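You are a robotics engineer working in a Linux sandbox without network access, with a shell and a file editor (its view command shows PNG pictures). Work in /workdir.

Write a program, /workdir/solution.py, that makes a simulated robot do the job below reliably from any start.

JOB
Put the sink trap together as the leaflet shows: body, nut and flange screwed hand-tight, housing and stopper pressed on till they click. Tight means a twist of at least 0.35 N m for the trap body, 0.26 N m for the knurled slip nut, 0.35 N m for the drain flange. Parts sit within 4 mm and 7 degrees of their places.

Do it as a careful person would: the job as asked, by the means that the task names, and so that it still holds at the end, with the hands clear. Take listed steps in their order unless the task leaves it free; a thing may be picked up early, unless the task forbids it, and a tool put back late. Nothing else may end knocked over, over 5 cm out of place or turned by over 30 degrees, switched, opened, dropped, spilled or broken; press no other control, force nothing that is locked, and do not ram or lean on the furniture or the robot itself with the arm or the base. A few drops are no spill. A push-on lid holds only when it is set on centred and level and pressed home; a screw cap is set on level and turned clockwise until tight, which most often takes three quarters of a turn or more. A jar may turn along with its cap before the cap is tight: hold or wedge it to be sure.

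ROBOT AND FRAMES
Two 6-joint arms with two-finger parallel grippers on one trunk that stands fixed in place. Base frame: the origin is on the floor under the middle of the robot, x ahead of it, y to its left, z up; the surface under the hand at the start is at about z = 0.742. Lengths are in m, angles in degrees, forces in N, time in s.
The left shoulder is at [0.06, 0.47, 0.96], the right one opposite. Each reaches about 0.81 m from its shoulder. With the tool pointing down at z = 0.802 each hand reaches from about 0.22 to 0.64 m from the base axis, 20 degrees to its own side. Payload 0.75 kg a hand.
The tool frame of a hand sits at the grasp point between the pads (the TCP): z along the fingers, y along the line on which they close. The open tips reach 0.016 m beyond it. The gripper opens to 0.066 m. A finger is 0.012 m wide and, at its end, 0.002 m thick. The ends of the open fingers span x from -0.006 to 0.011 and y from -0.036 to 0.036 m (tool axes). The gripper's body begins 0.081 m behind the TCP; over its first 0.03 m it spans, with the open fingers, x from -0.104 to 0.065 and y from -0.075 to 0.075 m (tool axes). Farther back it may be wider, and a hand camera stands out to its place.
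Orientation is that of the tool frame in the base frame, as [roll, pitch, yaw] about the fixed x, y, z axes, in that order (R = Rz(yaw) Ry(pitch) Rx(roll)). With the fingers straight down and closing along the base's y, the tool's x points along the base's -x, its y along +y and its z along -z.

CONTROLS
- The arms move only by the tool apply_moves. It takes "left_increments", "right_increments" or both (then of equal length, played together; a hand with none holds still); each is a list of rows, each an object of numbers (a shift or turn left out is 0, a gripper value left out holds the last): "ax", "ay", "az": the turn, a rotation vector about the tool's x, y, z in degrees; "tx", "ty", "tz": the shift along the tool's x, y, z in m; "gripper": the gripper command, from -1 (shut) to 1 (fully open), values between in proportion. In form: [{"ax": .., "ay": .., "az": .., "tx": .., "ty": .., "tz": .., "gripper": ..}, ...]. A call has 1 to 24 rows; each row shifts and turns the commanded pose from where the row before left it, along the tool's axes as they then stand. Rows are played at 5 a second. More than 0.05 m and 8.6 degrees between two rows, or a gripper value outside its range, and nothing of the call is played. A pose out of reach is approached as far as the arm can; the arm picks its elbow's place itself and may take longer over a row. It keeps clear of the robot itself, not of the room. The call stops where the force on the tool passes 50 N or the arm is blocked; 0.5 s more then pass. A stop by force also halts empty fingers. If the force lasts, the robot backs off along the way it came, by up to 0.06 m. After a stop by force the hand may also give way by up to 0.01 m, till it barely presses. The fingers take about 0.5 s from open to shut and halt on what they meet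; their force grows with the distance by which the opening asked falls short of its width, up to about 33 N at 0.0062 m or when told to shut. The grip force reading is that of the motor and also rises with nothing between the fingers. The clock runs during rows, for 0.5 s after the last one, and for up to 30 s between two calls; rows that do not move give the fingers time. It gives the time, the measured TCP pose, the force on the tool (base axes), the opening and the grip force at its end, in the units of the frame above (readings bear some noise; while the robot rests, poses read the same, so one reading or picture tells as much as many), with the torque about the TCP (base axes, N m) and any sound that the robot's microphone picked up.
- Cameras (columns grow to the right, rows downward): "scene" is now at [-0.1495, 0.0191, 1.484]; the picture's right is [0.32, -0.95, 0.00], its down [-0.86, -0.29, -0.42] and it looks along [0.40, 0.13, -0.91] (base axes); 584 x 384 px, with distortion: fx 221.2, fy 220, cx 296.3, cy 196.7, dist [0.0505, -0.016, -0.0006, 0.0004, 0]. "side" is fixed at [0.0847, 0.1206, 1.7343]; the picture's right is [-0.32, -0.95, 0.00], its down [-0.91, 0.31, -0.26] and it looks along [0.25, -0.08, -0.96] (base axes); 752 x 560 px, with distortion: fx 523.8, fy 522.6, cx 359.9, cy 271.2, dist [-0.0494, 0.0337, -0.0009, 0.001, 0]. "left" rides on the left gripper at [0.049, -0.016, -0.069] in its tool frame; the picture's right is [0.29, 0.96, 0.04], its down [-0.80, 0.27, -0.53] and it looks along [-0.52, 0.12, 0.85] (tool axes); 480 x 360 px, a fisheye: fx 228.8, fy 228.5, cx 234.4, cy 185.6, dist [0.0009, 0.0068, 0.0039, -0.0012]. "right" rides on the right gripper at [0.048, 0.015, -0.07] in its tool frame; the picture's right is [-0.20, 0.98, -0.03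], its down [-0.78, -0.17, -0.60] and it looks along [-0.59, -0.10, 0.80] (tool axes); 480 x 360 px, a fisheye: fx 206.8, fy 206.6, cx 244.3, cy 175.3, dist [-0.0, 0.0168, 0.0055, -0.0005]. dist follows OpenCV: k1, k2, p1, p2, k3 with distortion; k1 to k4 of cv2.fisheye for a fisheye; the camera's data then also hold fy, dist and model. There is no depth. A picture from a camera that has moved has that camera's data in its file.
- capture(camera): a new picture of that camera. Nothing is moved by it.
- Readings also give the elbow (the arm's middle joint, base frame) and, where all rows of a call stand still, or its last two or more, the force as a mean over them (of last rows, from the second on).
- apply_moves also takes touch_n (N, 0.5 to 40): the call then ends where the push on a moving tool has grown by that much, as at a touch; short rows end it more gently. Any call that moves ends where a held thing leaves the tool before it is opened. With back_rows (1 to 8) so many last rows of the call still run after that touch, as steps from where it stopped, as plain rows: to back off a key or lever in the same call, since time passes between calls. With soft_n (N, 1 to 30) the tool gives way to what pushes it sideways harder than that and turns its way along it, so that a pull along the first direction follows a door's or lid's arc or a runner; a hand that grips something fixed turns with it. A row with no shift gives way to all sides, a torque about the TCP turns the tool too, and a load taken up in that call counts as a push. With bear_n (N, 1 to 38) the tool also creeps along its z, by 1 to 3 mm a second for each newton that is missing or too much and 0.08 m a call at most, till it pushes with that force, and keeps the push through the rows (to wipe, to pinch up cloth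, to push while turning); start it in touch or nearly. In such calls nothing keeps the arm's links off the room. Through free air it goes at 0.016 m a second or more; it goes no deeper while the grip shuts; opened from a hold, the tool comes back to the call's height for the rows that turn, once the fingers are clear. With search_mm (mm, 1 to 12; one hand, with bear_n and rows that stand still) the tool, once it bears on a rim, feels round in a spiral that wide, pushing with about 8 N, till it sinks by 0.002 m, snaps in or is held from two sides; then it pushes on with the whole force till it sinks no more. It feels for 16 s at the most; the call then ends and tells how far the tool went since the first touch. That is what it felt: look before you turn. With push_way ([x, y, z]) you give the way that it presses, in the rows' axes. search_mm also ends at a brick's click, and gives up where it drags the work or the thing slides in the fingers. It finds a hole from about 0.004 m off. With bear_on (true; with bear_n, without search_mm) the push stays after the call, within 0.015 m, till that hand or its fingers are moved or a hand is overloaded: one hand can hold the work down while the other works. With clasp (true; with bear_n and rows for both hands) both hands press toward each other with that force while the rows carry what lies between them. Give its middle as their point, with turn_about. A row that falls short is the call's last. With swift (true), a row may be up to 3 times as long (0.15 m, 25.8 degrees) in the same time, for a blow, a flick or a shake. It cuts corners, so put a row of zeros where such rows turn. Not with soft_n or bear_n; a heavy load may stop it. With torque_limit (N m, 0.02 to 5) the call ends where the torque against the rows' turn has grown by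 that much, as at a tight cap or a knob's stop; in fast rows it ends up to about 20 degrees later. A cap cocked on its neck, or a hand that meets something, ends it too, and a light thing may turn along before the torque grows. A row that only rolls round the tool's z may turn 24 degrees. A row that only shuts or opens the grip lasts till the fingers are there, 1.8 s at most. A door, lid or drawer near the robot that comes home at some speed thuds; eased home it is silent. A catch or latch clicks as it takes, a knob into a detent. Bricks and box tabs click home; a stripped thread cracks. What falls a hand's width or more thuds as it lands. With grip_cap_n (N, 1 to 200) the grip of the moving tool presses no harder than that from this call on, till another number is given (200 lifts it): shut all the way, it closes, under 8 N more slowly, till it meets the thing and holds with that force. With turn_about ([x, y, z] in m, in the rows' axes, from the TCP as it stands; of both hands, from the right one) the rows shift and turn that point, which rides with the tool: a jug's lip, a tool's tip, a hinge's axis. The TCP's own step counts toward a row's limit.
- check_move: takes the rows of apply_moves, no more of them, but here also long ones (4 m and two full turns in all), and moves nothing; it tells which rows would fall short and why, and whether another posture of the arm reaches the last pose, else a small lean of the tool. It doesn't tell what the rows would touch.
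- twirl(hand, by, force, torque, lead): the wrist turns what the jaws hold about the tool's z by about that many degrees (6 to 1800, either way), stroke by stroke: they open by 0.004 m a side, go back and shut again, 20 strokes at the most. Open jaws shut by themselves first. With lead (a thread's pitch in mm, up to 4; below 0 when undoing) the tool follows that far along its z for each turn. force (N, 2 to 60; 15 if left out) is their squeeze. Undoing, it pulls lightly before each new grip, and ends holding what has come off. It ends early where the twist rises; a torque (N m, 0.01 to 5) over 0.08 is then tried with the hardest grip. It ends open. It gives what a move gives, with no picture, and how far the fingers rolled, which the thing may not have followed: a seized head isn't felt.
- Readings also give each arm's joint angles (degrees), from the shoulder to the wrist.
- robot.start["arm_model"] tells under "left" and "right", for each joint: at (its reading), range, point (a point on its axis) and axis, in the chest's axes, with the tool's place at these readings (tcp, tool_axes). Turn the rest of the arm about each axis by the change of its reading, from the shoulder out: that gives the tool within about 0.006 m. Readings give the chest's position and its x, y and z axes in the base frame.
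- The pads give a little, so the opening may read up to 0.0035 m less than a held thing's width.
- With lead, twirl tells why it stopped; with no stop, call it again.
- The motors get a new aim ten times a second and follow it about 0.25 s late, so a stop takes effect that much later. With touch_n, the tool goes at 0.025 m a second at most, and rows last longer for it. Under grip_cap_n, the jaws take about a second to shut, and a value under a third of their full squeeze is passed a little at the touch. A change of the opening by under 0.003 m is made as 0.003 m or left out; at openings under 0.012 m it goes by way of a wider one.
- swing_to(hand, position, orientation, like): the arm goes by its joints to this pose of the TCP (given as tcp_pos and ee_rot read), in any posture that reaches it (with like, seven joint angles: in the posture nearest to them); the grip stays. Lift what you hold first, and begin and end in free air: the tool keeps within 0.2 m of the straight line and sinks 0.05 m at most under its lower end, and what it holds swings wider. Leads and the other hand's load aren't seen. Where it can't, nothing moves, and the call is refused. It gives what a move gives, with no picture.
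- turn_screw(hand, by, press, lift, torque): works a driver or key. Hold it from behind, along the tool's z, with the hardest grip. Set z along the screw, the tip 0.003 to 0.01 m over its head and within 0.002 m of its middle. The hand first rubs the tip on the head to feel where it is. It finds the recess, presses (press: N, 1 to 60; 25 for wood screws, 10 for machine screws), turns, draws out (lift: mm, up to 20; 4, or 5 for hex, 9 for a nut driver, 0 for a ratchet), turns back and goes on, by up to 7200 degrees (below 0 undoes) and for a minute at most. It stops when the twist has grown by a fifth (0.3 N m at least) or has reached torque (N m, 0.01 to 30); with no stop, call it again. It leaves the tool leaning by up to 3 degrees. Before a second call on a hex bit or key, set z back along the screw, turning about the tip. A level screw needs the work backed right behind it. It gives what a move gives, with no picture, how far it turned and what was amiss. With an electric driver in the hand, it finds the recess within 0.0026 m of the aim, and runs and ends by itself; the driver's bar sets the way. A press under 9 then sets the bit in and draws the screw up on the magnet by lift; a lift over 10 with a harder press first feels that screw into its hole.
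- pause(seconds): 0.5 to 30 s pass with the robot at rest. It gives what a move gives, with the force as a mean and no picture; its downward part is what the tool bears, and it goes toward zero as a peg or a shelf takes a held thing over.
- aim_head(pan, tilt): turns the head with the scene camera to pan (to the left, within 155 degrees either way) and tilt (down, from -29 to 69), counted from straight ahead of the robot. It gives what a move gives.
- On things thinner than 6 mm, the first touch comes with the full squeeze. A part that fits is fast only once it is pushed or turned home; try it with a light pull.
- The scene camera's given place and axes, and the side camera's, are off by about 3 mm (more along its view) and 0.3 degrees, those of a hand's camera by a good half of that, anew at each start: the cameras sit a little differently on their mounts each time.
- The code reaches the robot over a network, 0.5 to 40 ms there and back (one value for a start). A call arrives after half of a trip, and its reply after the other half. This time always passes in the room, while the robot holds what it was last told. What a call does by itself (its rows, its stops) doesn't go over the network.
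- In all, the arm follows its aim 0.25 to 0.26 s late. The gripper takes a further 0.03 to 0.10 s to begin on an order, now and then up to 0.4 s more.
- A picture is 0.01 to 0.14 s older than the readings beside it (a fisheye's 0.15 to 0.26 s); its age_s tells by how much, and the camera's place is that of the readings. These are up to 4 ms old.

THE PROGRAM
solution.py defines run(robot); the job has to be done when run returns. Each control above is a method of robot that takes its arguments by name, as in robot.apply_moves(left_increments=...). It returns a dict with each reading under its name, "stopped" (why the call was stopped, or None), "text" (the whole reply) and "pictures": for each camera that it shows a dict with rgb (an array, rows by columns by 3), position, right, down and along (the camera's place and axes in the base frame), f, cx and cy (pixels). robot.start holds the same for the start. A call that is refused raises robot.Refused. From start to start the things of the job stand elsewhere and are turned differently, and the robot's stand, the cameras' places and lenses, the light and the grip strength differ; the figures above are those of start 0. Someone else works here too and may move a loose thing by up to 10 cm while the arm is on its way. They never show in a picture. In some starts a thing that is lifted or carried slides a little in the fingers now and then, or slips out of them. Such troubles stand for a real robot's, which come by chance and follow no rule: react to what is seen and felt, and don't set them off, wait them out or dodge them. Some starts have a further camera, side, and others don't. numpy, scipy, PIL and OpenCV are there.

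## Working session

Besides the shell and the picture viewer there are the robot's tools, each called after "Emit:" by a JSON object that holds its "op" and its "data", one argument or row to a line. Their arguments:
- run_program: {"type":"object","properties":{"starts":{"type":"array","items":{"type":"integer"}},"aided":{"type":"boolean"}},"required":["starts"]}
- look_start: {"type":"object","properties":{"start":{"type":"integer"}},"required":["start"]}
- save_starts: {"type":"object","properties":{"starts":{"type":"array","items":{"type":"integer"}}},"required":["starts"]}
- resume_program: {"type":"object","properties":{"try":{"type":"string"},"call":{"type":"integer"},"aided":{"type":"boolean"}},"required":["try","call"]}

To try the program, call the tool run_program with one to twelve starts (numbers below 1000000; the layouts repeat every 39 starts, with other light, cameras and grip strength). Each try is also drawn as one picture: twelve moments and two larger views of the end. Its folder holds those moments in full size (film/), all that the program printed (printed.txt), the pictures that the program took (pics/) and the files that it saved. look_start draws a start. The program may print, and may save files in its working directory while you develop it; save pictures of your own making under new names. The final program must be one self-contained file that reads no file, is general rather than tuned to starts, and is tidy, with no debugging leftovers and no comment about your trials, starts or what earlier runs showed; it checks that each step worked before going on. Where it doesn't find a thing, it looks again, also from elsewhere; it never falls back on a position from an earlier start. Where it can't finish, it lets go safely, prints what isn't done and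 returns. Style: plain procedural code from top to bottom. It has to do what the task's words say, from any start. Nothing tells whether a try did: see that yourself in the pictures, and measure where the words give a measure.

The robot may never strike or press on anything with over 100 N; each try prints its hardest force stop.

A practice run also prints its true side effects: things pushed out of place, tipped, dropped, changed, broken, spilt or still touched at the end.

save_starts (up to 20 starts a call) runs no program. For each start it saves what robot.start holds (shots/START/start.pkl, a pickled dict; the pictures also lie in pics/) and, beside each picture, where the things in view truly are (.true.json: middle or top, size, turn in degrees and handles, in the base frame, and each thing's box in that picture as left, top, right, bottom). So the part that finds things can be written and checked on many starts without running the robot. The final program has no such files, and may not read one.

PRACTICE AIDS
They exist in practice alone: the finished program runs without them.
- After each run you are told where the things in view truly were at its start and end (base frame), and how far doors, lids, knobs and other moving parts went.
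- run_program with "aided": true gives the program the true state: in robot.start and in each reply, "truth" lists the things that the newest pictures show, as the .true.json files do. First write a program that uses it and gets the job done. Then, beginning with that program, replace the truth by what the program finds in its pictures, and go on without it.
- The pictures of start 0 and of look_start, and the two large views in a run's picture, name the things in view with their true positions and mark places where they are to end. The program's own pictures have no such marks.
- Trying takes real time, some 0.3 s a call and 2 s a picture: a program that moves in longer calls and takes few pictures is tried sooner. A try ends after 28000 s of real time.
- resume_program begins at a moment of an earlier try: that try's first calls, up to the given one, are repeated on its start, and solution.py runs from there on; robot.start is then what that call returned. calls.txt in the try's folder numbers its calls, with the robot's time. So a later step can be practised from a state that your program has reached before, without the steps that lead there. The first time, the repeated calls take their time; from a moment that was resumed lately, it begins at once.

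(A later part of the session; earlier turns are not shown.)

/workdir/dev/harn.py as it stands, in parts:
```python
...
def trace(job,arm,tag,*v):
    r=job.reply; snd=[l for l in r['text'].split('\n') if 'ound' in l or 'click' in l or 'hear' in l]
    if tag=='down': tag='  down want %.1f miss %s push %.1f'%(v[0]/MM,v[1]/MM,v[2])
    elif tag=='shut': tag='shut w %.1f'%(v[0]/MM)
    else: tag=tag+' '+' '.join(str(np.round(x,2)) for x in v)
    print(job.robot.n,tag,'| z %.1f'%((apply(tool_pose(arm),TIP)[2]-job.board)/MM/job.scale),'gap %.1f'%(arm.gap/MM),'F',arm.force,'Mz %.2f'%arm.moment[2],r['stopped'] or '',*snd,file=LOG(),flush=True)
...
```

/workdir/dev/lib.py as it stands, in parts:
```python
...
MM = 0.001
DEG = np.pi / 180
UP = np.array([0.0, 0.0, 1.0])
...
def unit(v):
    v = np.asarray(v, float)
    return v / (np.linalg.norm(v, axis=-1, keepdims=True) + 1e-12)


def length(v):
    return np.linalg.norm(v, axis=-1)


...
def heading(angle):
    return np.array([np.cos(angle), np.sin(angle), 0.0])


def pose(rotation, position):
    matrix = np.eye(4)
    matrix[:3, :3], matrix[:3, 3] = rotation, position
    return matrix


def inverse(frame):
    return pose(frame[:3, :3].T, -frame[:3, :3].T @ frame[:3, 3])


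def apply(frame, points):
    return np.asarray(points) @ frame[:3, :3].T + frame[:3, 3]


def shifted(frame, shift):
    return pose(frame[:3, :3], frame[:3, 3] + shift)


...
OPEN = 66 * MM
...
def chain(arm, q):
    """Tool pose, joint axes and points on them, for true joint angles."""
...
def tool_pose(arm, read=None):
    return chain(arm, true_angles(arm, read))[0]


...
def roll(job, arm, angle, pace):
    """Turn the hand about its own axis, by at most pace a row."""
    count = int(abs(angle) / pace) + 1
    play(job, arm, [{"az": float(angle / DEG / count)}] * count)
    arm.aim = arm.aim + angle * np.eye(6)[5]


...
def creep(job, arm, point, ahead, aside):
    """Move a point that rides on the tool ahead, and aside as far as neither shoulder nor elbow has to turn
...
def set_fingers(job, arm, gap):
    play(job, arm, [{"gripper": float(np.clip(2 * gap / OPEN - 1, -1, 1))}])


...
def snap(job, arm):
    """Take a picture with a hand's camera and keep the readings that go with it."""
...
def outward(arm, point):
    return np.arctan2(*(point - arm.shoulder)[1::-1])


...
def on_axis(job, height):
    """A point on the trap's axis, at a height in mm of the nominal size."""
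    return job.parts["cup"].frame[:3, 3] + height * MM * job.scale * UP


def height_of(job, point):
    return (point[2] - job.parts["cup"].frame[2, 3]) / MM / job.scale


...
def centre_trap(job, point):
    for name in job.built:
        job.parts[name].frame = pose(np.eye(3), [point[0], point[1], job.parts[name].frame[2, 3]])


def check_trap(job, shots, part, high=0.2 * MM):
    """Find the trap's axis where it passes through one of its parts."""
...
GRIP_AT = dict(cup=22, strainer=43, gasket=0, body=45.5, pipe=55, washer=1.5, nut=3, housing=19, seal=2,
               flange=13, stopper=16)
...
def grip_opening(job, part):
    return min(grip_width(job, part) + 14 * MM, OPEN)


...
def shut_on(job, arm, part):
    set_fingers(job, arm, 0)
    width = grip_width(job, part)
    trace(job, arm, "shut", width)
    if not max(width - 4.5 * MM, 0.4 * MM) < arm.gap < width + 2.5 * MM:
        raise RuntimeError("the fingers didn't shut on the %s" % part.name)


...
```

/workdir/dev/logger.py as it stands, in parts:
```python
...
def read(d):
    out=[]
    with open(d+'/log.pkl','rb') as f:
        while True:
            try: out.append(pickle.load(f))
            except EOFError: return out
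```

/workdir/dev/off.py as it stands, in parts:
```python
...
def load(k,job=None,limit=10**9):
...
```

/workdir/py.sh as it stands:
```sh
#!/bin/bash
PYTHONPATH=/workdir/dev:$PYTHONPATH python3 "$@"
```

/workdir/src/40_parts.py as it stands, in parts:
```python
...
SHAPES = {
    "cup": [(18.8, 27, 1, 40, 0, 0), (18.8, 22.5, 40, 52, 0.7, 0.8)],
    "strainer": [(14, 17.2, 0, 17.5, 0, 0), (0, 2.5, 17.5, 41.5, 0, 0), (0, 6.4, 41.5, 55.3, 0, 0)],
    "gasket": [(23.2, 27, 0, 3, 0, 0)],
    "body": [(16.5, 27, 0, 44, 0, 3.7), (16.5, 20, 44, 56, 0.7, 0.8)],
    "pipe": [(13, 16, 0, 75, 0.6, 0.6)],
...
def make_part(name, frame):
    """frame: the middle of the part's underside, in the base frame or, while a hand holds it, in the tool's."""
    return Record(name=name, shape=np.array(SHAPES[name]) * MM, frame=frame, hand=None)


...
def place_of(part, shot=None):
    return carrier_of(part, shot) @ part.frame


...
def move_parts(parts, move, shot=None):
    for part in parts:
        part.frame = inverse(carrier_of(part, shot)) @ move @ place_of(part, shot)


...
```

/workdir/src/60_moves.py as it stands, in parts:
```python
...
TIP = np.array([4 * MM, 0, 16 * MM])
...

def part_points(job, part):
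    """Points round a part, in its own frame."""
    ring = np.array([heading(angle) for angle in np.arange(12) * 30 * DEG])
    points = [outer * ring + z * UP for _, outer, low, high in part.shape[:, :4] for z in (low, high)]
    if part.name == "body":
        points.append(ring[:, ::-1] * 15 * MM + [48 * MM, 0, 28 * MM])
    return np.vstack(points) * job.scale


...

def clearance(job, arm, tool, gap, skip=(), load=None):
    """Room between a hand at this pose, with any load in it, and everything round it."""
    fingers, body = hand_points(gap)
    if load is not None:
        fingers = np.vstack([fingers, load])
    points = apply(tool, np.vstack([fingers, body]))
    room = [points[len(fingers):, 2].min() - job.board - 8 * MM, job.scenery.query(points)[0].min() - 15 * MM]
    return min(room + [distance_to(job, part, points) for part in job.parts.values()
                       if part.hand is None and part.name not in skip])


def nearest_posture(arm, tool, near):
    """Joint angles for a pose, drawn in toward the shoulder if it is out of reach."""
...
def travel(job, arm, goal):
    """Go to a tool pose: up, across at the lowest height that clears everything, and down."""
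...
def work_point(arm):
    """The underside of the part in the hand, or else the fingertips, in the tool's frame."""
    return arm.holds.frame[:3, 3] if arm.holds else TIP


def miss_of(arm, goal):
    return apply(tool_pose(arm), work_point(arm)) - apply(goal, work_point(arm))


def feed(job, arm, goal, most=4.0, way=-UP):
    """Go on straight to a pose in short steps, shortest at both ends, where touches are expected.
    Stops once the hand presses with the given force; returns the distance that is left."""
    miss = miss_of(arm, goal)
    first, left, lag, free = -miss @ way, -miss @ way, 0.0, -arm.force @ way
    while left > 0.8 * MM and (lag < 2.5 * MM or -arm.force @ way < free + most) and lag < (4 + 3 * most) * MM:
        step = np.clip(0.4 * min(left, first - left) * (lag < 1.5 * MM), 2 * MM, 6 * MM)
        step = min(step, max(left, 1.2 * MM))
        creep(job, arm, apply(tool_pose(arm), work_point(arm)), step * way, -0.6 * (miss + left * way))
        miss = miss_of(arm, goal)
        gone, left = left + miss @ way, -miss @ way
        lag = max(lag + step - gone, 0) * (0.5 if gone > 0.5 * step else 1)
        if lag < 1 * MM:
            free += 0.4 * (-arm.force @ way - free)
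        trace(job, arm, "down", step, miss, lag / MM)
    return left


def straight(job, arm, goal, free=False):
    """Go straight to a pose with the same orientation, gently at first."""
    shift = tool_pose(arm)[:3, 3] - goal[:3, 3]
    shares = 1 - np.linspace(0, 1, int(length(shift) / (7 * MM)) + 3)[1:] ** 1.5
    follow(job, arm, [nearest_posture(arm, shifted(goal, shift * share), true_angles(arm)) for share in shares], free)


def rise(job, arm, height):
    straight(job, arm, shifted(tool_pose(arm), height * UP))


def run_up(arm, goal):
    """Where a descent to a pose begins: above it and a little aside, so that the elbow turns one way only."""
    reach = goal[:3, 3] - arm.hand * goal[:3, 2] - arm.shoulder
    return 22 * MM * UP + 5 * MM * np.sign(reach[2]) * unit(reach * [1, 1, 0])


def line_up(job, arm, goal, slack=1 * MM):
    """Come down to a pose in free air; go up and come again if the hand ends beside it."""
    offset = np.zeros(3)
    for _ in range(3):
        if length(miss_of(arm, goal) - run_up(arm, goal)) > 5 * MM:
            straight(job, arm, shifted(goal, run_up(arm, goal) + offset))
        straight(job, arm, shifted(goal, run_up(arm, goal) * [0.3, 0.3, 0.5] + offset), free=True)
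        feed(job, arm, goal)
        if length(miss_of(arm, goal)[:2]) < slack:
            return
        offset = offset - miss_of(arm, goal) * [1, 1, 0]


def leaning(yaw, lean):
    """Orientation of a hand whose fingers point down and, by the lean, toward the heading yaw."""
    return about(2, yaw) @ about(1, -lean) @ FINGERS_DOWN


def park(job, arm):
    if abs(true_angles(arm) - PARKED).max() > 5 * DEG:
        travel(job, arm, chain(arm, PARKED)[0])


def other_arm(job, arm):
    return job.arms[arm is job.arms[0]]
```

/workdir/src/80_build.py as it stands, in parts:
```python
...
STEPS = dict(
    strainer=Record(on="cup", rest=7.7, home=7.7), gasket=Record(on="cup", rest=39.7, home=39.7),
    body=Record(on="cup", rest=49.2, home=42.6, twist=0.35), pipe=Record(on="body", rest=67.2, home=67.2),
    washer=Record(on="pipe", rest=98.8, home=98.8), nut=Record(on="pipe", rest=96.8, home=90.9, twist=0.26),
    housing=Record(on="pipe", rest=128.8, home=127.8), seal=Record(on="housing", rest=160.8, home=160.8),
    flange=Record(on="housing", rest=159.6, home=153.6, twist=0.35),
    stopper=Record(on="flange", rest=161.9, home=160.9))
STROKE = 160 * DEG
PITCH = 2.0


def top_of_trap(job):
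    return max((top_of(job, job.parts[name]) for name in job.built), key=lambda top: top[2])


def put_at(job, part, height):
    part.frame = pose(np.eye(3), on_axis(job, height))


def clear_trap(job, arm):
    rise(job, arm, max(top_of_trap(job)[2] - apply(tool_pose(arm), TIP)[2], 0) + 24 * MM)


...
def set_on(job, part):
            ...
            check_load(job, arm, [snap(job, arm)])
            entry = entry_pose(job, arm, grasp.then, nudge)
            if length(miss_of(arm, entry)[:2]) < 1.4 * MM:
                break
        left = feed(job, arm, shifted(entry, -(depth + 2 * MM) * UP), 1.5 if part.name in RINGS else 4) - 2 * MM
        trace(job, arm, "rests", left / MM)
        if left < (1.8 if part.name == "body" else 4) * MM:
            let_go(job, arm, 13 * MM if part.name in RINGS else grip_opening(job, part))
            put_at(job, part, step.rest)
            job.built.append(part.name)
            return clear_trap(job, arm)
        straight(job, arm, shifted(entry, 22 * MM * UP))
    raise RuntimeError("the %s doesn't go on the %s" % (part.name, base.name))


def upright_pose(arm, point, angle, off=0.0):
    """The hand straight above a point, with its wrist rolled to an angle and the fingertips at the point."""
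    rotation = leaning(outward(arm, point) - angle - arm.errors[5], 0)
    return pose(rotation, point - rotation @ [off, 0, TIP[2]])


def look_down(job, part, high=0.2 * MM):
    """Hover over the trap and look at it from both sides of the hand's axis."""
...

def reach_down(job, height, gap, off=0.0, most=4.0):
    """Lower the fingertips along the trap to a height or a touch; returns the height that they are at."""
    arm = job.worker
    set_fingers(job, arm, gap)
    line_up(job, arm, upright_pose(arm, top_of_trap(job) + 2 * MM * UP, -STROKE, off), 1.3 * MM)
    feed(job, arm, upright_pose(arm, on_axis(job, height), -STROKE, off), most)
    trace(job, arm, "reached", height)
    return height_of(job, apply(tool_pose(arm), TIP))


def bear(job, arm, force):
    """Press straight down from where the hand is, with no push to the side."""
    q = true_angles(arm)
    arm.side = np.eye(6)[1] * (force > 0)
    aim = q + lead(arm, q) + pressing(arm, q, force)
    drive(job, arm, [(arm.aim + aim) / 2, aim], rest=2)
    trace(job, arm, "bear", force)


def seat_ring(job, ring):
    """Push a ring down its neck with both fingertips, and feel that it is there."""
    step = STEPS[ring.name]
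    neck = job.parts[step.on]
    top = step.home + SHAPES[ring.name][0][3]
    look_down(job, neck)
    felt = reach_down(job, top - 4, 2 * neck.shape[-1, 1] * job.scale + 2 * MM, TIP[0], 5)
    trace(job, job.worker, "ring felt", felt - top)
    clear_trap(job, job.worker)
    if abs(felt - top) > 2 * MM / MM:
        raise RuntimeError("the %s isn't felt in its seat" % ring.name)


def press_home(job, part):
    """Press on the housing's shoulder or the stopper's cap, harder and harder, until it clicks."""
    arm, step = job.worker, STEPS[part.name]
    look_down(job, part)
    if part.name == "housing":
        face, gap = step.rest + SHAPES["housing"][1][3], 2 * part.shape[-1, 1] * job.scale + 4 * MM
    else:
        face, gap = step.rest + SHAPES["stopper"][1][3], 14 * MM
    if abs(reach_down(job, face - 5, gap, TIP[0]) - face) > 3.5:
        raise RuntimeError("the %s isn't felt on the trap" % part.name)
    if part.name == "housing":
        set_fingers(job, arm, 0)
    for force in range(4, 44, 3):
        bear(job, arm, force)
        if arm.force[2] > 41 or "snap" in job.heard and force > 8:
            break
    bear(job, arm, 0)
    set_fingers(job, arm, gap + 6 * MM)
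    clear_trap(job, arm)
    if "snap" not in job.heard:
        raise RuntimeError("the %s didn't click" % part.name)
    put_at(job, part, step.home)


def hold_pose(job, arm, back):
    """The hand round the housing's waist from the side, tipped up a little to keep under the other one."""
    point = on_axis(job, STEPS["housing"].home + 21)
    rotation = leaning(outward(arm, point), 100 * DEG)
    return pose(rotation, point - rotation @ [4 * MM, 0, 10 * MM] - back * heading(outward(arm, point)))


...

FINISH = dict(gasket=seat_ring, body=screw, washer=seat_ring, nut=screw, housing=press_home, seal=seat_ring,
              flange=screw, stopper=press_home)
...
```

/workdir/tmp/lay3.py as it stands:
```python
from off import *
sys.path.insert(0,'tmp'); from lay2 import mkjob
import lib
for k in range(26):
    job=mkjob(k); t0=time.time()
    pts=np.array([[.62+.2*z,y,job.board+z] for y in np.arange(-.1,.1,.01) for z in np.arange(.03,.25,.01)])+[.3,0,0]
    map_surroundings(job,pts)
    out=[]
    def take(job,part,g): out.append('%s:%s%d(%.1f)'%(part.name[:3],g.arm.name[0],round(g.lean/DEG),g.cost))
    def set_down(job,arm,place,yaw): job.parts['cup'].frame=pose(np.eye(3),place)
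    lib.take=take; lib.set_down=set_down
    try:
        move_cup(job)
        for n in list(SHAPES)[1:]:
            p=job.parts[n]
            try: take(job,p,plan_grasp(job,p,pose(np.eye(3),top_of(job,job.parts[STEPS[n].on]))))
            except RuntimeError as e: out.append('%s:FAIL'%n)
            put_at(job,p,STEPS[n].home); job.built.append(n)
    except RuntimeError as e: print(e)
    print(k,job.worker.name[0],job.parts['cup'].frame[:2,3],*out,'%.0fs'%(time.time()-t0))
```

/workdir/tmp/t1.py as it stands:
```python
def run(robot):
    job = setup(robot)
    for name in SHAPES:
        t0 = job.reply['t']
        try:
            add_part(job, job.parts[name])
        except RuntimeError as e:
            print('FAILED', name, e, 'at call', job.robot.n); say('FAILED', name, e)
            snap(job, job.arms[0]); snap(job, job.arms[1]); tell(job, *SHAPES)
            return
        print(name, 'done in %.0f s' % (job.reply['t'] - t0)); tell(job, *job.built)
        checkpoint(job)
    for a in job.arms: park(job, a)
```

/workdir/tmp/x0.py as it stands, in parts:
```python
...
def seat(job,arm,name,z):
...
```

```bash
cd /workdir && awk '($1>=417 && $1<=445)|| ($1>=472 && $1<=481) || ($1>=515 && $1<=524)|| ($1>=558 && $1<=567)' runs/032_start5/trace.txt | grep -v fit | cut -c1-130; python3 - <<'EOF'
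import pickle,numpy as np
s=pickle.load(open('shots/0/start.pkl','rb'))
print(np.array(s['arm_model']['left']['range']))
EOF
```

```text
418   down want 2.0 miss [-0.31  0.18  6.50] push 0.0 | z 98.6 gap 35.9 F [ 0.60  0.50 -0.50] Mz 0.04 
419   down want 2.0 miss [-0.28  0.10  4.09] push 0.0 | z 96.1 gap 35.9 F [-1.00  1.10 -1.10] Mz 0.01 
420   down want 2.0 miss [-0.55 -0.03  1.29] push 0.0 | z 93.2 gap 35.9 F [ 0.90  1.00  1.90] Mz 0.02 
421   down want 1.3 miss [-0.32  0.22  1.30] push 1.3 | z 93.2 gap 35.9 F [ 0.50 -0.70  2.20] Mz 0.02 
422   down want 1.3 miss [-0.18  0.51  1.20] push 2.5 | z 93.1 gap 35.9 F [-0.50 -1.90  3.90] Mz 0.02 
423   down want 1.2 miss [-0.06  0.65  1.19] push 3.7 | z 93.0 gap 35.9 F [-1.90 -2.40  6.20] Mz 0.02 
423 rests -0.81 | z 93.0 gap 35.9 F [-1.90 -2.40  6.20] Mz 0.02 
433   down want 2.0 miss [ 0.12  0.58  8.07] push 0.0 | z 113.3 gap 44.9 F [ 1.20  0.90  1.20] Mz 0.02 
434   down want 2.0 miss [ 0.22  0.32  7.18] push 1.2 | z 112.4 gap 44.9 F [ 1.10  0.40  1.60] Mz 0.01 
435   down want 2.0 miss [ 0.10  0.45  5.59] push 0.8 | z 110.8 gap 44.9 F [ 0.00  1.20  1.40] Mz 0.01 
436   down want 2.0 miss [-0.72 -0.63  3.07] push 0.1 | z 108.1 gap 44.9 F [ 1.30 -0.30  1.20] Mz 0.00 
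437   down want 2.0 miss [-0.07 -0.96  0.47] push 0.0 | z 105.4 gap 44.9 F [-1.00 -0.80  1.00] Mz 0.02 
438   down want 2.0 miss [ 0.20 -0.97 18.78] push 0.0 | z 102.9 gap 44.9 F [-1.70 -1.50  0.80] Mz 0.00 
439   down want 2.0 miss [ 0.38 -0.64 16.36] push 0.0 | z 100.4 gap 44.9 F [-1.60 -1.30  2.30] Mz 0.06 
440   down want 2.0 miss [ 0.35 -0.66 14.96] push 0.3 | z 99.0 gap 44.9 F [-0.50 -1.20  0.60] Mz 0.04 
441   down want 2.5 miss [ 0.57 -0.25 11.14] push 0.0 | z 95.0 gap 44.9 F [-1.10 -1.40  1.00] Mz 0.02 
442   down want 4.0 miss [ 0.26  0.81  8.34] push 0.6 | z 92.1 gap 44.9 F [-1.00 -3.00  3.70] Mz -0.02 
443   down want 3.3 miss [ 1.68  2.12  8.37] push 4.0 | z 92.1 gap 45.1 F [ 0.80 -0.60 11.40] Mz -0.06 
443 reached 84.6 | z 92.1 gap 45.1 F [ 0.80 -0.60 11.40] Mz -0.06 
444 shut w 38.5 | z 92.0 gap 35.7 F [-0.36 -0.91  7.88] Mz -0.05 
445 bear 8 | z 91.8 gap 35.7 F [-1.24 -0.95 13.83] Mz -0.02 
472   down want 2.0 miss [ 0.16 -0.77  2.31] push 0.2 | z 105.4 gap 44.7 F [-0.30  0.30  2.00] Mz 0.02 
473   down want 2.0 miss [-0.18 -0.64 -0.79] push 0.0 | z 102.2 gap 44.7 F [ 0.10 -0.90  0.50] Mz 0.04 
474   down want 2.0 miss [-0.43  0.39 15.77] push 0.0 | z 99.8 gap 44.7 F [ 0.70  1.00  1.20] Mz 0.01 
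475   down want 2.0 miss [-0.66  0.48 13.27] push 0.0 | z 97.2 gap 44.7 F [-0.10  0.00  1.30] Mz 0.00 
476   down want 2.0 miss [-0.16  0.12 11.38] push 0.1 | z 95.2 gap 44.7 F [ 0.30  0.30  2.00] Mz 0.03 
477   down want 2.7 miss [-0.41 -0.15  8.76] push 0.1 | z 92.5 gap 44.7 F [-0.50  0.90  2.80] Mz 0.03 
478   down want 3.5 miss [-0.44  0.07  6.64] push 0.7 | z 90.3 gap 44.7 F [-0.10 -1.50  3.10] Mz 0.05 
479   down want 2.7 miss [-0.18  0.94  6.35] push 3.1 | z 90.0 gap 44.7 F [-2.90 -2.40  6.40] Mz 0.04 
479 reached 84.6 | z 90.0 gap 44.7 F [-2.90 -2.40  6.40] Mz 0.04 
480 shut w 38.5 | z 90.5 gap 36.2 F [-2.32 -1.73  7.71] Mz 0.05 
481 bear 8 | z 90.2 gap 36.2 F [-1.29 -2.09 15.72] Mz 0.05 
515   down want 1.2 miss [ 0.01 -0.20 -0.23] push 0.0 | z 100.7 gap 44.0 F [-0.20 -0.20  1.30] Mz 0.01 
516   down want 2.0 miss [  0.38   0.12  14.55] push 0.0 | z 98.5 gap 44.0 F [-0.10  0.30  0.50] Mz -0.01 
517   down want 2.0 miss [-0.13 -0.14 13.46] push 0.5 | z 97.4 gap 44.0 F [ 0.70  0.60  1.80] Mz 0.02 
518   down want 2.0 miss [-0.03  0.10 12.17] push 0.6 | z 96.0 gap 44.0 F [ 0.50  0.70  1.90] Mz 0.01 
519   down want 2.0 miss [-0.07  0.14  9.07] push 0.0 | z 92.8 gap 44.0 F [-0.90  0.10  1.80] Mz 0.03 
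520   down want 3.0 miss [-0.12  0.01  5.25] push 0.0 | z 88.8 gap 44.0 F [-0.20  0.30  0.80] Mz 0.05 
521   down want 2.1 miss [ 0.28  0.45  4.77] push 1.6 | z 88.3 gap 44.0 F [  1.60   0.40  11.00] Mz 0.04 
522   down want 2.0 miss [ 0.50  0.41  4.77] push 3.6 | z 88.4 gap 44.0 F [-0.20 -1.00 13.20] Mz -0.02 
522 reached 84.6 | z 88.4 gap 44.0 F [-0.20 -1.00 13.20] Mz -0.02 
523 shut w 38.5 | z 88.4 gap 36.7 F [ 0.58 -0.88 12.36] Mz -0.01 
524 bear 8 | z 88.4 gap 36.7 F [ 0.11 -0.06 14.94] Mz 0.01 
558   down want 2.0 miss [ 0.39 -0.30  0.25] push 2.4 | z 99.9 gap 44.9 F [ 0.20  0.90  1.40] Mz 0.02 
559   down want 2.0 miss [ 0.12 -0.21 12.61] push 0.0 | z 96.5 gap 44.9 F [ 0.10  0.00  2.10] Mz 0.01 
560   down want 2.0 miss [-0.48 -0.65 10.42] push 0.0 | z 94.2 gap 44.9 F [ 0.10  0.70  0.70] Mz 0.00 
561   down want 2.2 miss [-0.73 -0.57  8.03] push 0.0 | z 91.7 gap 44.9 F [-0.50 -0.50  2.10] Mz 0.00 
562   down want 3.1 miss [-0.07  0.03  5.43] push 0.3 | z 89.0 gap 44.9 F [-0.10 -0.10  1.40] Mz 0.03 
563   down want 2.2 miss [-0.20 -0.06  3.73] push 0.4 | z 87.3 gap 44.9 F [-0.40  0.10  4.60] Mz 0.07 
564   down want 2.0 miss [ 0.02  0.16  3.73] push 2.4 | z 87.3 gap 45.1 F [-1.90 -2.50  8.50] Mz -0.05 
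565   down want 2.0 miss [ 0.83  0.64  3.65] push 4.3 | z 87.2 gap 45.1 F [-1.00 -1.80 10.20] Mz 0.00 
565 reached 84.6 | z 87.2 gap 45.1 F [-1.00 -1.80 10.20] Mz 0.00 
566 shut w 38.5 | z 87.3 gap 35.7 F [-0.51 -0.90  8.98] Mz -0.02 
567 bear 8 | z 87.2 gap 35.7 F [  0.29   1.38  16.51] Mz -0.03 
[[-175.  175.]
 [-104.   70.]
 [   0.    0.]
 [   2.  178.]
 [-175.  175.]
 [-105.  126.]
 [-175.  175.]]
```

```bash
cd /workdir && python3 - <<'EOF'
import re
def sub(f,a,b):
    s=open(f).read(); assert s.count(a)==1,(f,a,s.count(a)); open(f,'w').write(s.replace(a,b))
def between(f,a,z,b):
    s=open(f).read(); i=s.index(a); j=s.index(z,i) if z else len(s); open(f,'w').write(s[:i]+b+s[j:])
open('dev/ed.py','w').write('''def sub(f,a,b):
    f='/workdir/'+f; s=open(f).read(); assert s.count(a)==1,(f,a,s.count(a)); open(f,'w').write(s.replace(a,b))
def between(f,a,z,b):
    f='/workdir/'+f; s=open(f).read(); i=s.index(a); j=s.index(z,i) if z else len(s); open(f,'w').write(s[:i]+b+s[j:])
''')
f='src/60_moves.py'
between(f,'def part_points','def clearance','''def bulk(job, part):
    """Radius, bottom and top of cylinders that hold a part, whichever way the body's outlet points."""
    outlet = [(48 * MM, 13 * MM, 43 * MM)] * (part.name == "body")
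    return np.array([*part.shape[:, 1:4], *outlet]) * job.scale


def load_points(job, arm):
    """Points round the held part, in the tool's frame."""
    if not arm.holds:
        return np.zeros((0, 3))
    ring = np.array([heading(angle) for angle in np.arange(12) * 30 * DEG])
    return apply(arm.holds.frame, np.vstack([radius * ring + z * UP for radius, *ends in bulk(job, arm.holds) for z in ends]))


def distance_to(job, part, points):
    local = apply(inverse(place_of(part)), points)
    radius, low, high = bulk(job, part).T[:, :, None]
    gaps = np.stack([length(local[:, :2]) - radius, np.maximum(low - local[:, 2], local[:, 2] - high)], -1)
    return (length(np.maximum(gaps, 0)) + np.minimum(gaps.max(2), 0)).min()


''')
between(f,'def feed(','def straight(','''def feed(job, arm, goal, most=4.0, way=-UP):
    """Go on straight to a pose in short steps, shortest at both ends, where touches are expected.
    Stops once the hand presses with the given force; returns the distance that is left."""
    miss = miss_of(arm, goal)
    first, left, lag, free, push = -miss @ way, -miss @ way, 0.0, -arm.force @ way, 0.0
    while left > 0.8 * MM and (lag < 2 * MM or push < most) and push < most + 5 and lag < 20 * MM:
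        step = np.clip(0.4 * min(left, first - left) * (lag < 1.5 * MM and push < 2), 2 * MM, 6 * MM)
        step = min(step, max(left, 1.2 * MM))
        creep(job, arm, apply(tool_pose(arm), work_point(arm)), step * way, -0.6 * (miss + left * way))
        miss = miss_of(arm, goal)
        gone, left, push = left + miss @ way, -miss @ way, -arm.force @ way - free
        lag = max(lag + step - gone, 0) * (0.5 if gone > 0.5 * step else 1)
        free += 0.4 * push * (lag < 1 * MM)
        trace(job, arm, "down", step, miss, lag / MM)
    return left


''')
between(f,'def run_up(','def leaning(','''def run_up(arm, goal):
    """Where a descent to a pose begins: above it and a little aside, so that shoulder and elbow are already
    turning their way when the hand gets there."""
    _, axes, points = chain(arm, nearest_posture(arm, goal, None))
    swings = np.cross(axes[1:3], points[3] - points[1:3])
    return 18 * MM * UP + 0.7 * DEG * np.sign(UP @ np.linalg.pinv(swings)) @ swings


def line_up(job, arm, goal, slack=1 * MM):
    """Come down to a pose in free air; go up and come again if the hand ends beside it."""
    offset, start = np.zeros(3), run_up(arm, goal)
    for _ in range(3):
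        if length(miss_of(arm, goal) - start) > 5 * MM:
            straight(job, arm, shifted(goal, start + offset))
        straight(job, arm, shifted(goal, 0.45 * start + offset), free=True)
        feed(job, arm, goal)
        if length(miss_of(arm, goal)[:2]) < slack:
            return
        offset = offset - miss_of(arm, goal) * [1, 1, 0]


''')
sub('src/40_parts.py','frame=frame, hand=None)','frame=frame, hand=None, heading=0.0, turned=0.0)')
f='src/80_build.py'
sub(f,'STROKE = 160 * DEG\nPITCH = 2.0\n','STROKE = 155 * DEG\nPITCH = 2.0\nRUNS_FREE = 920 * DEG\n')
sub(f,'''            put_at(job, part, step.rest)
''','''            put_at(job, part, step.rest)
            part.heading = grasp.then
''')
between(f,'def reach_down(','def bear(','''def reach_down(job, height, gap, off=0.0, angle=-STROKE):
    """Lower the fingertips along the trap to a height or a touch; returns the height that they are at."""
    arm = job.worker
    set_fingers(job, arm, gap)
    line_up(job, arm, upright_pose(arm, top_of_trap(job) + 2 * MM * UP, angle, off), 1.3 * MM)
    feed(job, arm, upright_pose(arm, on_axis(job, height), angle, off))
    trace(job, arm, "reached", height)
    return height_of(job, apply(tool_pose(arm), TIP))


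''')
between(f,'def seat_ring(','def press_home(','''def seat_ring(job, ring):
    """Push a ring down its neck with both fingertips until it is felt in its seat. A cocked ring gives way
    only at its high side, which is most often where the fingers held it."""
    arm, step = job.worker, STEPS[ring.name]
    neck = job.parts[step.on]
    top = step.home + SHAPES[ring.name][0][3]
    gap = (neck.shape[-1, 1] + ring.shape[0, 1]) * job.scale - 1 * MM
    for aside in np.array([0, 60, 120, 30, 90, 150]) * DEG:
        angle = (outward(arm, top_of_trap(job)) - ring.heading + aside + STROKE) % np.pi - STROKE
        look_down(job, neck)
        roll(job, arm, angle + STROKE, 23 * DEG)
        felt = reach_down(job, top - 4, gap, TIP[0], angle)
        trace(job, arm, "ring felt", felt - top)
        clear_trap(job, arm)
        if abs(felt - top) < 2:
            return
    raise RuntimeError("the %s isn't felt in its seat" % ring.name)


''')
between(f,'def hold_pose(','FINISH =','''def hold_pose(job, arm, part, back):
    """The hand round the cup or the housing from the side; at the housing it tips up to keep under the other one."""
    height, lean = dict(cup=(17, 90), housing=(21, 100))[part.name]
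    point = apply(part.frame, height * MM * job.scale * UP)
    rotation = leaning(outward(arm, point), lean * DEG)
    return pose(rotation, point - rotation @ [4 * MM, 0, 10 * MM] - back * heading(outward(arm, point)))


def hold(job, arm, part):
    """Take hold of a part of the trap from the side, so that it can't turn along."""
    set_fingers(job, arm, OPEN)
    travel(job, arm, hold_pose(job, arm, part, 130 * MM))
    shots = []
    for back in (80 * MM, 45 * MM):
        straight(job, arm, hold_pose(job, arm, part, back), free=True)
        shots.insert(0, snap(job, arm))
    check_trap(job, shots, part, 2 * MM)
    if feed(job, arm, hold_pose(job, arm, part, 0), 4, heading(outward(arm, top_of_trap(job)))) > 3 * MM:
        raise RuntimeError("the fingers didn't get round the %s" % part.name)
    shut_on(job, arm, part)
    bear(job, arm, 0)


def withdraw(job, arm):
    set_fingers(job, arm, OPEN)
    tool = tool_pose(arm)
    straight(job, arm, shifted(tool, -130 * MM * unit(tool[:3, 2] * [1, 1, 0])))


def run_down(job, part, force):
    """One stroke while the thread runs free, pressing lightly; it ends early where the twist rises."""
    arm, start = job.worker, tool_pose(job.worker)
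    bear(job, arm, force)
    while arm.read[5] < STROKE - 5 * DEG:
        roll(job, arm, min(45 * DEG, STROKE - arm.read[5]), 16 * DEG)
        trace(job, arm, "roll", arm.read[5] / DEG, (arm.aim - arm.read)[5] / DEG, tool_pose(arm)[:2, 3] / MM)
        if arm.moment[2] > 0.25 or length((tool_pose(arm) - start)[:2, 3]) > 9 * MM:
            break
    bear(job, arm, 0)


def tighten(job, part):
    """One stroke in small steps, which ends once the twist stays well over the one asked for."""
    arm, twists, wanted = job.worker, [0.0, 0.0], STEPS[part.name].twist
    while arm.read[5] < STROKE and min(twists[-2:]) < wanted + 0.2:
        roll(job, arm, (7 if twists[-1] < 0.2 else 2 if twists[-1] < wanted + 0.2 else 0.5) * DEG, 4 * DEG)
        twists.append(arm.moment[2])
        trace(job, arm, "tighten", arm.read[5] / DEG, (arm.aim - arm.read)[5] / DEG, other_arm(job, arm).moment[2])
    bear(job, arm, 0)
    return np.convolve(twists, [0.5, 0.5]).max() > wanted + 0.1


def tighten_in_air(job, part):
    """Lift the trap by the gripped part, high enough for the other hand to hold the cup, tighten the part,
    and stand the trap back on the board."""
    arm, helper, cup = job.worker, other_arm(job, job.worker), job.parts["cup"]
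    for lift in np.arange(65, 150, 10) * MM:
        if all(clearance(job, helper, shifted(hold_pose(job, helper, cup, back), lift * UP), OPEN, job.built) > 12 * MM
               for back in np.arange(0, 140, 10) * MM):
            break
    built, start = [job.parts[name] for name in job.built], tool_pose(arm)
    frames = [each.frame for each in built]
    rise(job, arm, lift)
    move_parts(built, tool_pose(arm) @ inverse(start))
    try:
        hold(job, helper, cup)
        return tighten(job, part)
    finally:
        withdraw(job, helper)
        down = upright_pose(arm, apply(start, TIP * UP), arm.read[5])
        line_up(job, arm, shifted(down, 4 * MM * UP), 4 * MM)
        feed(job, arm, shifted(down, -8 * MM * UP), 3)
        for each, frame in zip(built, frames):
            each.frame = frame


def screw(job, part):
    """Turn a part clockwise, stroke by stroke, until it is tight. The housing turns freely on the pipe,
    so the other hand holds it all along against the flange."""
    arm, helper, step, tight = job.worker, other_arm(job, job.worker), STEPS[part.name], False
    if part.name == "flange":
        park(job, arm)
        hold(job, helper, job.parts["housing"])
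    look_down(job, part, 1.5 * MM)
    for _ in range(7):
        height = height_of(job, part.frame[:3, 3])
        if reach_down(job, height + GRIP_AT[part.name], grip_opening(job, part)) > height + GRIP_AT[part.name] + 4:
            raise RuntimeError("the fingers didn't get round the %s" % part.name)
        shut_on(job, arm, part)
        if part.turned < RUNS_FREE or height > step.rest - 3:
            run_down(job, part, 3 if part.name == "flange" else 8)
        else:
            tight = tighten(job, part) if part.name == "flange" else tighten_in_air(job, part)
        set_fingers(job, arm, grip_opening(job, part))
        centre_trap(job, tool_pose(arm)[:3, 3])
        part.turned += arm.read[5] + STROKE
        put_at(job, part, max(height - PITCH * (arm.read[5] + STROKE) / (2 * np.pi), step.home))
        clear_trap(job, arm)
        look_down(job, part, 1.5 * MM)
        if tight:
            break
    if part.name == "flange":
        withdraw(job, helper)
    if not tight or height_of(job, part.frame[:3, 3]) > step.home + 2.5:
        raise RuntimeError("the %s isn't screwed home" % part.name)


''')
EOF
./build.sh tmp/t1.py
cat >> tmp/lay3.py <<'EOF'
EOF
sed -i 's/            put_at(job,p,STEPS\[n\].home); job.built.append(n)/            put_at(job,p,STEPS[n].home); job.built.append(n); air(job,n,out)/; s/^import lib/import lib\ndef air(job,n,out):\n    h=other_arm(job,job.worker); cup=job.parts["cup"]\n    if n not in("body","nut"): return\n    for lift in np.arange(65,150,10)*MM:\n        if all(clearance(job,h,shifted(hold_pose(job,h,cup,b),lift*UP),OPEN,job.built)>12*MM for b in np.arange(0,140,10)*MM): break\n    out.append("[%d %.1f %.1f %.1f]"%(lift\/MM,strain_of(job.worker,upright_pose(job.worker,on_axis(job,95)+lift*UP,0)),*[strain_of(h,shifted(hold_pose(job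,h,cup,b),lift*UP)) for b in(0,.13)]))/' tmp/lay3.py; ./py.sh tmp/lay3.py
```

```text
0 l [ 0.40  0.13] cup:l20(1.5) str:l0(0.5) gas:l0(0.8) bod:l30(1.8) [85 0.1 0.2 0.1] pip:l0(0.4) was:l0(0.8) nut:r40(2.9) [85 0.1 0.2 0.1] hou:r40(3.3) sea:l20(1.1) fla:l20(0.8) sto:r50(3.0) 6s
1 r [ 0.38 -0.06] cup:r10(0.7) str:l20(1.3) gas:l20(1.2) bod:r10(0.6) [65 0.2 0.1 0.0] pip:l20(1.6) was:l30(1.4) nut:r20(1.3) [65 0.2 0.1 0.0] hou:r10(0.7) sea:l30(1.5) fla:l40(2.6) sto:r10(0.5) 5s
2 l [ 0.37  0.04] cup:r10(1.2) str:r20(0.9) gas:l0(0.6) bod:l20(0.9) [65 0.3 0.1 0.0] pip:l10(0.5) was:l0(0.6) nut:l30(1.8) [65 0.3 0.1 0.0] hou:r20(1.1) sea:l20(1.5) fla:r20(1.4) sto:r30(1.3) 6s
3 l [ 0.40  0.07] cup:l10(0.9) str:l20(1.1) gas:l0(0.6) bod:r30(1.5) [75 0.3 0.1 0.1] pip:l10(0.5) was:l0(0.6) nut:r40(3.1) [75 0.3 0.1 0.1] hou:l20(1.2) sea:l10(1.6) fla:l10(0.7) sto:r30(1.8) 7s
4 r [ 0.41 -0.11] cup:l30(2.8) str:l40(2.7) gas:l30(2.2) bod:l40(2.7) [85 0.2 0.1 0.1] pip:l40(2.4) was:l40(2.3) nut:r10(0.6) [85 0.2 0.1 0.1] hou:l40(2.8) sea:l40(2.3) fla:r20(1.6) sto:r10(0.7) 7s
5 r [ 0.32 -0.10] cup:r0(0.7) str:r0(0.5) gas:l20(1.3) bod:r0(0.4) [65 0.1 0.1 0.0] pip:l30(1.4) was:l30(1.6) nut:r0(0.9) [65 0.1 0.1 0.0] hou:r0(0.4) sea:r20(1.6) fla:r10(1.4) sto:r0(0.3) 6s
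6 r [ 0.44 -0.11] cup:r30(2.6) str:r30(1.9) gas:l40(3.9) bod:r30(1.9) [135 0.5 0.2 0.1] pip:r10(0.9) was:l40(2.9) nut:l40(3.3) [95 0.3 0.2 0.1] hou:r10(0.8) sea:r30(2.7) fla:r20(2.4) sto:r10(0.7) 6s
7 r [ 0.32 -0.03] cup:l10(1.0) str:l10(0.6) gas:l0(0.8) bod:r20(1.5) [95 0.2 0.1 0.0] pip:l10(0.8) was:l10(0.9) nut:r0(0.6) [65 0.2 0.1 0.0] hou:r0(0.6) sea:l10(0.8) fla:r20(1.6) sto:r10(0.6) 6s
8 l [ 0.35  0.03] cup:l0(0.6) str:r20(1.5) gas:l0(0.6) bod:r20(0.9) [75 0.3 0.1 0.0] pip:l10(0.6) was:l0(0.6) nut:r20(1.1) [65 0.2 0.1 0.0] hou:r20(1.0) sea:l10(1.2) fla:r20(1.5) sto:r20(1.1) 7s
9 l [ 0.34  0.03] cup:r20(1.1) str:l0(0.5) gas:l0(0.6) bod:l20(1.8) [75 0.2 0.1 0.0] pip:l10(0.7) was:l0(0.5) nut:r20(1.3) [75 0.2 0.1 0.0] hou:r20(0.9) sea:l10(0.8) fla:r20(1.0) sto:r20(1.1) 7s
10 l [ 0.36  0.05] cup:l0(0.7) str:l0(0.5) gas:l0(0.6) bod:l20(1.3) [75 0.2 0.1 0.0] pip:l10(0.6) was:l0(0.6) nut:r20(1.8) [65 0.2 0.1 0.0] hou:l20(0.8) sea:l0(0.5) fla:r30(1.6) sto:r30(1.4) 6s
11 r [ 0.37 -0.06] cup:l20(1.4) str:r20(1.3) gas:l20(1.2) bod:r0(0.5) [65 0.2 0.1 0.0] pip:l20(1.5) was:l20(1.5) nut:r20(1.1) [65 0.2 0.1 0.0] hou:r0(0.7) sea:l30(1.5) fla:r20(1.4) sto:r0(0.6) 6s
12 r [ 0.42 -0.14] cup:r10(2.1) str:l40(3.8) gas:l40(3.4) bod:r20(1.6) [75 0.1 0.2 0.1] pip:l50(4.1) was:l50(4.6) nut:r30(2.1) [65 0.1 0.2 0.1] hou:r20(1.7) sea:r30(2.0) fla:r30(5.6) sto:r10(0.5) 6s
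13 r [ 0.35 -0.07] cup:r20(2.1) str:l20(1.1) gas:l20(1.2) bod:r30(2.6) [85 0.2 0.1 0.0] pip:l20(1.5) was:l30(1.4) nut:r30(2.7) [85 0.2 0.1 0.0] hou:r0(0.5) sea:l30(1.5) fla:r30(2.7) sto:r30(2.6) 7s
14 r [ 0.44 -0.09] cup:l30(2.6) str:l40(2.2) gas:l30(2.2) bod:l40(2.4) [75 0.3 0.1 0.1] pip:l40(2.7) was:l40(2.4) nut:l40(2.8) [75 0.3 0.1 0.1] hou:r40(3.0) sea:l40(2.4) fla:r20(2.2) sto:r30(1.9) 5s
15 l [ 0.31  0.02] cup:l10(1.0) str:l10(0.8) gas:l0(0.5) bod:r30(1.6) [65 0.2 0.1 0.0] pip:l10(0.6) was:l0(0.5) nut:r10(0.8) [65 0.2 0.1 0.0] hou:r10(1.0) sea:l10(0.9) fla:r20(0.9) sto:r20(0.9) 8s
16 l [ 0.39  0.10] cup:l10(2.5) str:l0(0.5) gas:l0(0.6) bod:l0(0.5) [85 0.2 0.1 0.1] pip:l10(0.6) was:l0(0.6) nut:l10(0.7) [85 0.2 0.1 0.1] hou:r40(2.5) sea:l10(1.1) fla:r40(2.7) sto:l30(2.7) 7s
17 l [ 0.34  0.10] cup:l0(0.5) str:l0(0.4) gas:l0(0.6) bod:l30(1.7) [75 0.1 0.1 0.1] pip:l0(0.3) was:l0(0.5) nut:l10(1.0) [65 0.1 0.1 0.1] hou:l30(1.8) sea:l0(0.5) fla:r30(2.2) sto:r30(2.0) 7s
18 r [ 0.39 -0.09] cup:r10(1.5) str:l30(1.7) gas:l30(2.1) bod:r30(1.8) [135 0.3 0.1 0.1] pip:r0(0.7) was:l30(1.7) nut:r20(3.1) [65 0.2 0.1 0.1] hou:r20(1.0) sea:r30(1.6) fla:r30(2.3) sto:r0(0.6) 8s
19 r [ 0.41 -0.09] cup:l30(4.8) str:l30(2.0) gas:l30(2.0) bod:r0(0.6) [115 0.3 0.1 0.1] pip:r20(0.9) was:l40(2.3) nut:r10(1.1) [65 0.2 0.1 0.1] hou:r10(0.6) sea:l40(2.3) fla:r30(2.8) sto:r10(0.6) 7s
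20 l [ 0.35  0.05] cup:l20(1.5) str:l10(0.6) gas:l0(0.6) bod:r30(1.6) [85 0.2 0.1 0.0] pip:l10(0.6) was:l0(0.5) nut:r20(1.2) [85 0.2 0.1 0.0] hou:r20(1.3) sea:l10(0.9) fla:r20(1.3) sto:r30(2.3) 7s
21 l [ 0.40  0.08] cup:l0(0.7) str:l20(1.0) gas:l0(0.6) bod:l10(0.7) [65 0.2 0.1 0.1] pip:l10(0.5) was:l0(0.5) nut:l20(1.7) [65 0.2 0.1 0.1] hou:r30(2.0) sea:l10(1.1) fla:l50(5.3) sto:r40(2.0) 6s
22 r [ 0.42 -0.10] cup:r10(1.1) str:l40(2.7) gas:l30(2.1) bod:r10(0.8) [85 0.3 0.2 0.1] pip:l40(2.6) was:l40(2.5) nut:r40(4.0) [85 0.3 0.2 0.1] hou:r10(0.5) sea:r30(2.2) fla:r30(2.1) sto:r40(2.6) 6s
23 l [ 0.44  0.10] cup:l30(2.8) str:l10(0.7) gas:l0(0.6) bod:r40(2.7) [125 0.8 0.2 0.1] pip:l10(1.0) was:l0(0.6) nut:l10(0.6) [95 0.4 0.2 0.1] hou:l20(1.7) sea:l20(2.5) fla:r40(3.3) sto:r40(3.1) 6s
24 l [ 0.35  0.06] cup:l0(0.6) str:l0(0.5) gas:l0(0.5) bod:l30(1.8) [75 0.2 0.1 0.0] pip:l0(0.6) was:l0(0.5) nut:r20(1.5) [65 0.2 0.1 0.0] hou:r30(1.8) sea:l0(0.5) fla:r30(1.6) sto:r30(1.6) 6s
25 r [ 0.41 -0.08] cup:r10(1.3) str:l30(2.2) gas:l30(1.8) bod:r10(0.5) [65 0.2 0.1 0.1] pip:l30(1.8) was:l30(1.8) nut:r20(1.6) [65 0.2 0.1 0.1] hou:r10(0.5) sea:l30(2.0) fla:r20(1.1) sto:r20(0.8) 5s
```

Emit:
{"op": "run_program", "data": {
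  "starts": [5,10,1],
  "aided": true
}}

```text
start 5: the program ran to its end; ended at 512 s after 468 calls; force stops 0; side effects: none; picture: runs/033_start5/film.png
truly, at the start (base frame, m): trap cup middle [0.473, -0.094, 0.761], turned -72.0 degrees; hair strainer middle [0.36, -0.013, 0.763], turned -67.0 degrees; black gasket middle [0.399, 0.25, 0.745], turned -99.0 degrees; inlet pipe middle [0.563, 0.1, 0.772], turned 41.0 degrees; blue slip washer middle [0.389, 0.167, 0.746], turned -112.0 degrees; red basin seal middle [0.386, 0.094, 0.747], turned 92.0 degrees; trap body middle [0.46, -0.261, 0.763], turned 32.0 degrees; knurled slip nut middle [0.265, -0.219, 0.743], turned -146.0 degrees; brass drain housing middle [0.54, -0.257, 0.755], turned 100.0 degrees; drain flange middle [0.334, -0.208, 0.746], turned -24.0 degrees; pop-up stopper middle [0.483, -0.393, 0.743], turned 84.0 degrees; plumbing board middle [0.435, -0.032, 0.737], turned -96.0 degrees; sink trap leaflet middle [0.747, -0.153, 0.863], turned -105.0 degrees; coral towel middle [0.564, -0.584, 0.752], its own corners [[0.536, -0.468, 0.736], [0.486, -0.571, 0.737], [0.453, -0.687, 0.738], [0.565, -0.49, 0.773]], 29% lying open
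truly, at the end (base frame, m): trap cup middle [0.329, -0.084, 0.761], turned -61.0 degrees; hair strainer middle [0.331, -0.084, 0.77], turned -72.0 degrees; black gasket middle [0.33, -0.083, 0.776], turned 96.0 degrees; inlet pipe middle [0.563, 0.1, 0.772], turned 41.0 degrees; blue slip washer middle [0.389, 0.167, 0.746], turned -112.0 degrees; red basin seal middle [0.386, 0.094, 0.747], turned 92.0 degrees; trap body middle [0.32, -0.082, 0.804], turned 77.0 degrees; knurled slip nut middle [0.264, -0.219, 0.743], turned -146.0 degrees; brass drain housing middle [0.54, -0.257, 0.755], turned 100.0 degrees; drain flange middle [0.334, -0.208, 0.746], turned -24.0 degrees; pop-up stopper middle [0.483, -0.393, 0.743], turned 84.0 degrees; plumbing board middle [0.435, -0.032, 0.737], turned -96.0 degrees; sink trap leaflet middle [0.747, -0.153, 0.863], turned -105.0 degrees
scale 0.964155093146063 off [ 3.16 -2.04 -0.95]
checkpoint 88
cup done in 51 s
checkpoint 125
strainer done in 47 s
checkpoint 176
gasket done in 89 s
checkpoint 245
FAILED body the body doesn't show where it was at call 466

start 10: the program ran to its end; ended at 619 s after 548 calls; force stops 0; side effects: trap cup on the floor; trap basket on the floor; trap gasket on the floor; trap body on the floor; trap washer is still touched; picture: runs/033_start10/film.png
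truly, at the start (base frame, m): trap cup middle [0.48, 0.218, 0.771], turned -33.0 degrees; hair strainer middle [0.563, 0.342, 0.773], turned 159.0 degrees; black gasket middle [0.397, 0.423, 0.753], turned 89.0 degrees; inlet pipe middle [0.366, 0.148, 0.783], turned 126.0 degrees; blue slip washer middle [0.39, 0.335, 0.755], turned 71.0 degrees; red basin seal middle [0.407, 0.248, 0.756], turned 93.0 degrees; trap body middle [0.531, 0.045, 0.773], turned -31.0 degrees; knurled slip nut middle [0.323, -0.039, 0.753], turned -92.0 degrees; brass drain housing middle [0.593, 0.162, 0.764], turned -59.0 degrees; drain flange middle [0.609, -0.092, 0.755], turned -86.0 degrees; pop-up stopper middle [0.35, -0.127, 0.758], turned -105.0 degrees; plumbing board middle [0.467, 0.14, 0.745], turned -89.0 degrees
truly, at the end (base frame, m): trap cup middle [0.428, 0.533, 0.026], turned 114.0 degrees; hair strainer middle [0.448, 0.542, 0.022], turned -70.0 degrees; black gasket middle [0.442, 0.541, 0.026], turned -64.0 degrees; inlet pipe middle [0.2, -0.017, 0.051], turned -7.0 degrees; blue slip washer middle [0.342, 0.005, 0.924], turned 32.0 degrees; red basin seal middle [0.407, 0.249, 0.756], turned 93.0 degrees; trap body middle [0.466, 0.563, 0.023], turned -68.0 degrees; knurled slip nut middle [0.323, -0.039, 0.753], turned -94.0 degrees; brass drain housing middle [0.593, 0.162, 0.764], turned -59.0 degrees; drain flange middle [0.609, -0.092, 0.755], turned -86.0 degrees; pop-up stopper middle [0.35, -0.127, 0.758], turned -105.0 degrees; plumbing board middle [0.467, 0.14, 0.745], turned -89.0 degrees; sink trap leaflet middle [0.792, 0.171, 0.871], turned -94.0 degrees; coral towel middle [0.661, -0.393, 0.76], its own corners [[0.619, -0.28, 0.744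], [0.582, -0.388, 0.745], [0.563, -0.508, 0.746], [0.651, -0.299, 0.781]], 29% lying open
scale 1.0467091078768136 off [-6.16 -0.06 -1.75]
checkpoint 88
cup done in 53 s
checkpoint 124
strainer done in 57 s
checkpoint 176
gasket done in 76 s
checkpoint 244
body done in 251 s
checkpoint 467
pipe done in 64 s
checkpoint 523
FAILED washer the pipe doesn't show where it was at call 546

start 1: the program ran to its end; ended at 635 s after 568 calls; force stops 0; side effects: trap body is still touched; picture: runs/033_start1/film.png
truly, at the start (base frame, m): trap cup middle [0.413, -0.04, 0.769], turned 99.0 degrees; hair strainer middle [0.474, 0.259, 0.771], turned -78.0 degrees; black gasket middle [0.392, 0.308, 0.753], turned -85.0 degrees; inlet pipe middle [0.456, 0.088, 0.78], turned -97.0 degrees; blue slip washer middle [0.395, 0.222, 0.755], turned 83.0 degrees; red basin seal middle [0.394, 0.13, 0.755], turned 81.0 degrees; trap body middle [0.53, -0.158, 0.771], turned 175.0 degrees; knurled slip nut middle [0.412, -0.152, 0.753], turned 96.0 degrees; brass drain housing middle [0.351, -0.307, 0.763], turned -160.0 degrees; drain flange middle [0.577, -0.009, 0.755], turned -96.0 degrees; pop-up stopper middle [0.564, -0.265, 0.757], turned 59.0 degrees; plumbing board middle [0.459, 0.007, 0.746], turned -90.0 degrees
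truly, at the end (base frame, m): trap cup middle [0.382, -0.071, 0.77], turned 129.0 degrees; hair strainer middle [0.382, -0.072, 0.779], turned 8.0 degrees; black gasket middle [0.383, -0.07, 0.785], turned 122.0 degrees; inlet pipe middle [0.456, 0.088, 0.78], turned -97.0 degrees; blue slip washer middle [0.395, 0.222, 0.755], turned 83.0 degrees; red basin seal middle [0.394, 0.13, 0.755], turned 81.0 degrees; trap body middle [0.376, -0.063, 0.812], turned 41.0 degrees; knurled slip nut middle [0.412, -0.152, 0.753], turned 96.0 degrees; brass drain housing middle [0.351, -0.307, 0.763], turned -160.0 degrees; drain flange middle [0.577, -0.009, 0.755], turned -96.0 degrees; pop-up stopper middle [0.564, -0.265, 0.757], turned 59.0 degrees; plumbing board middle [0.459, 0.007, 0.746], turned -90.0 degrees; sink trap leaflet middle [0.782, -0.058, 0.872], turned -96.0 degrees
scale 0.9519671816627967 off [-3.17  0.42 -0.93]
checkpoint 88
cup done in 54 s
checkpoint 127
strainer done in 65 s
checkpoint 181
gasket done in 91 s
checkpoint 253
FAILED body the right arm was stopped: stopped in row 2 (right hand): the held thing left the tool; the commanded pose is now the measured one at call 566
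```

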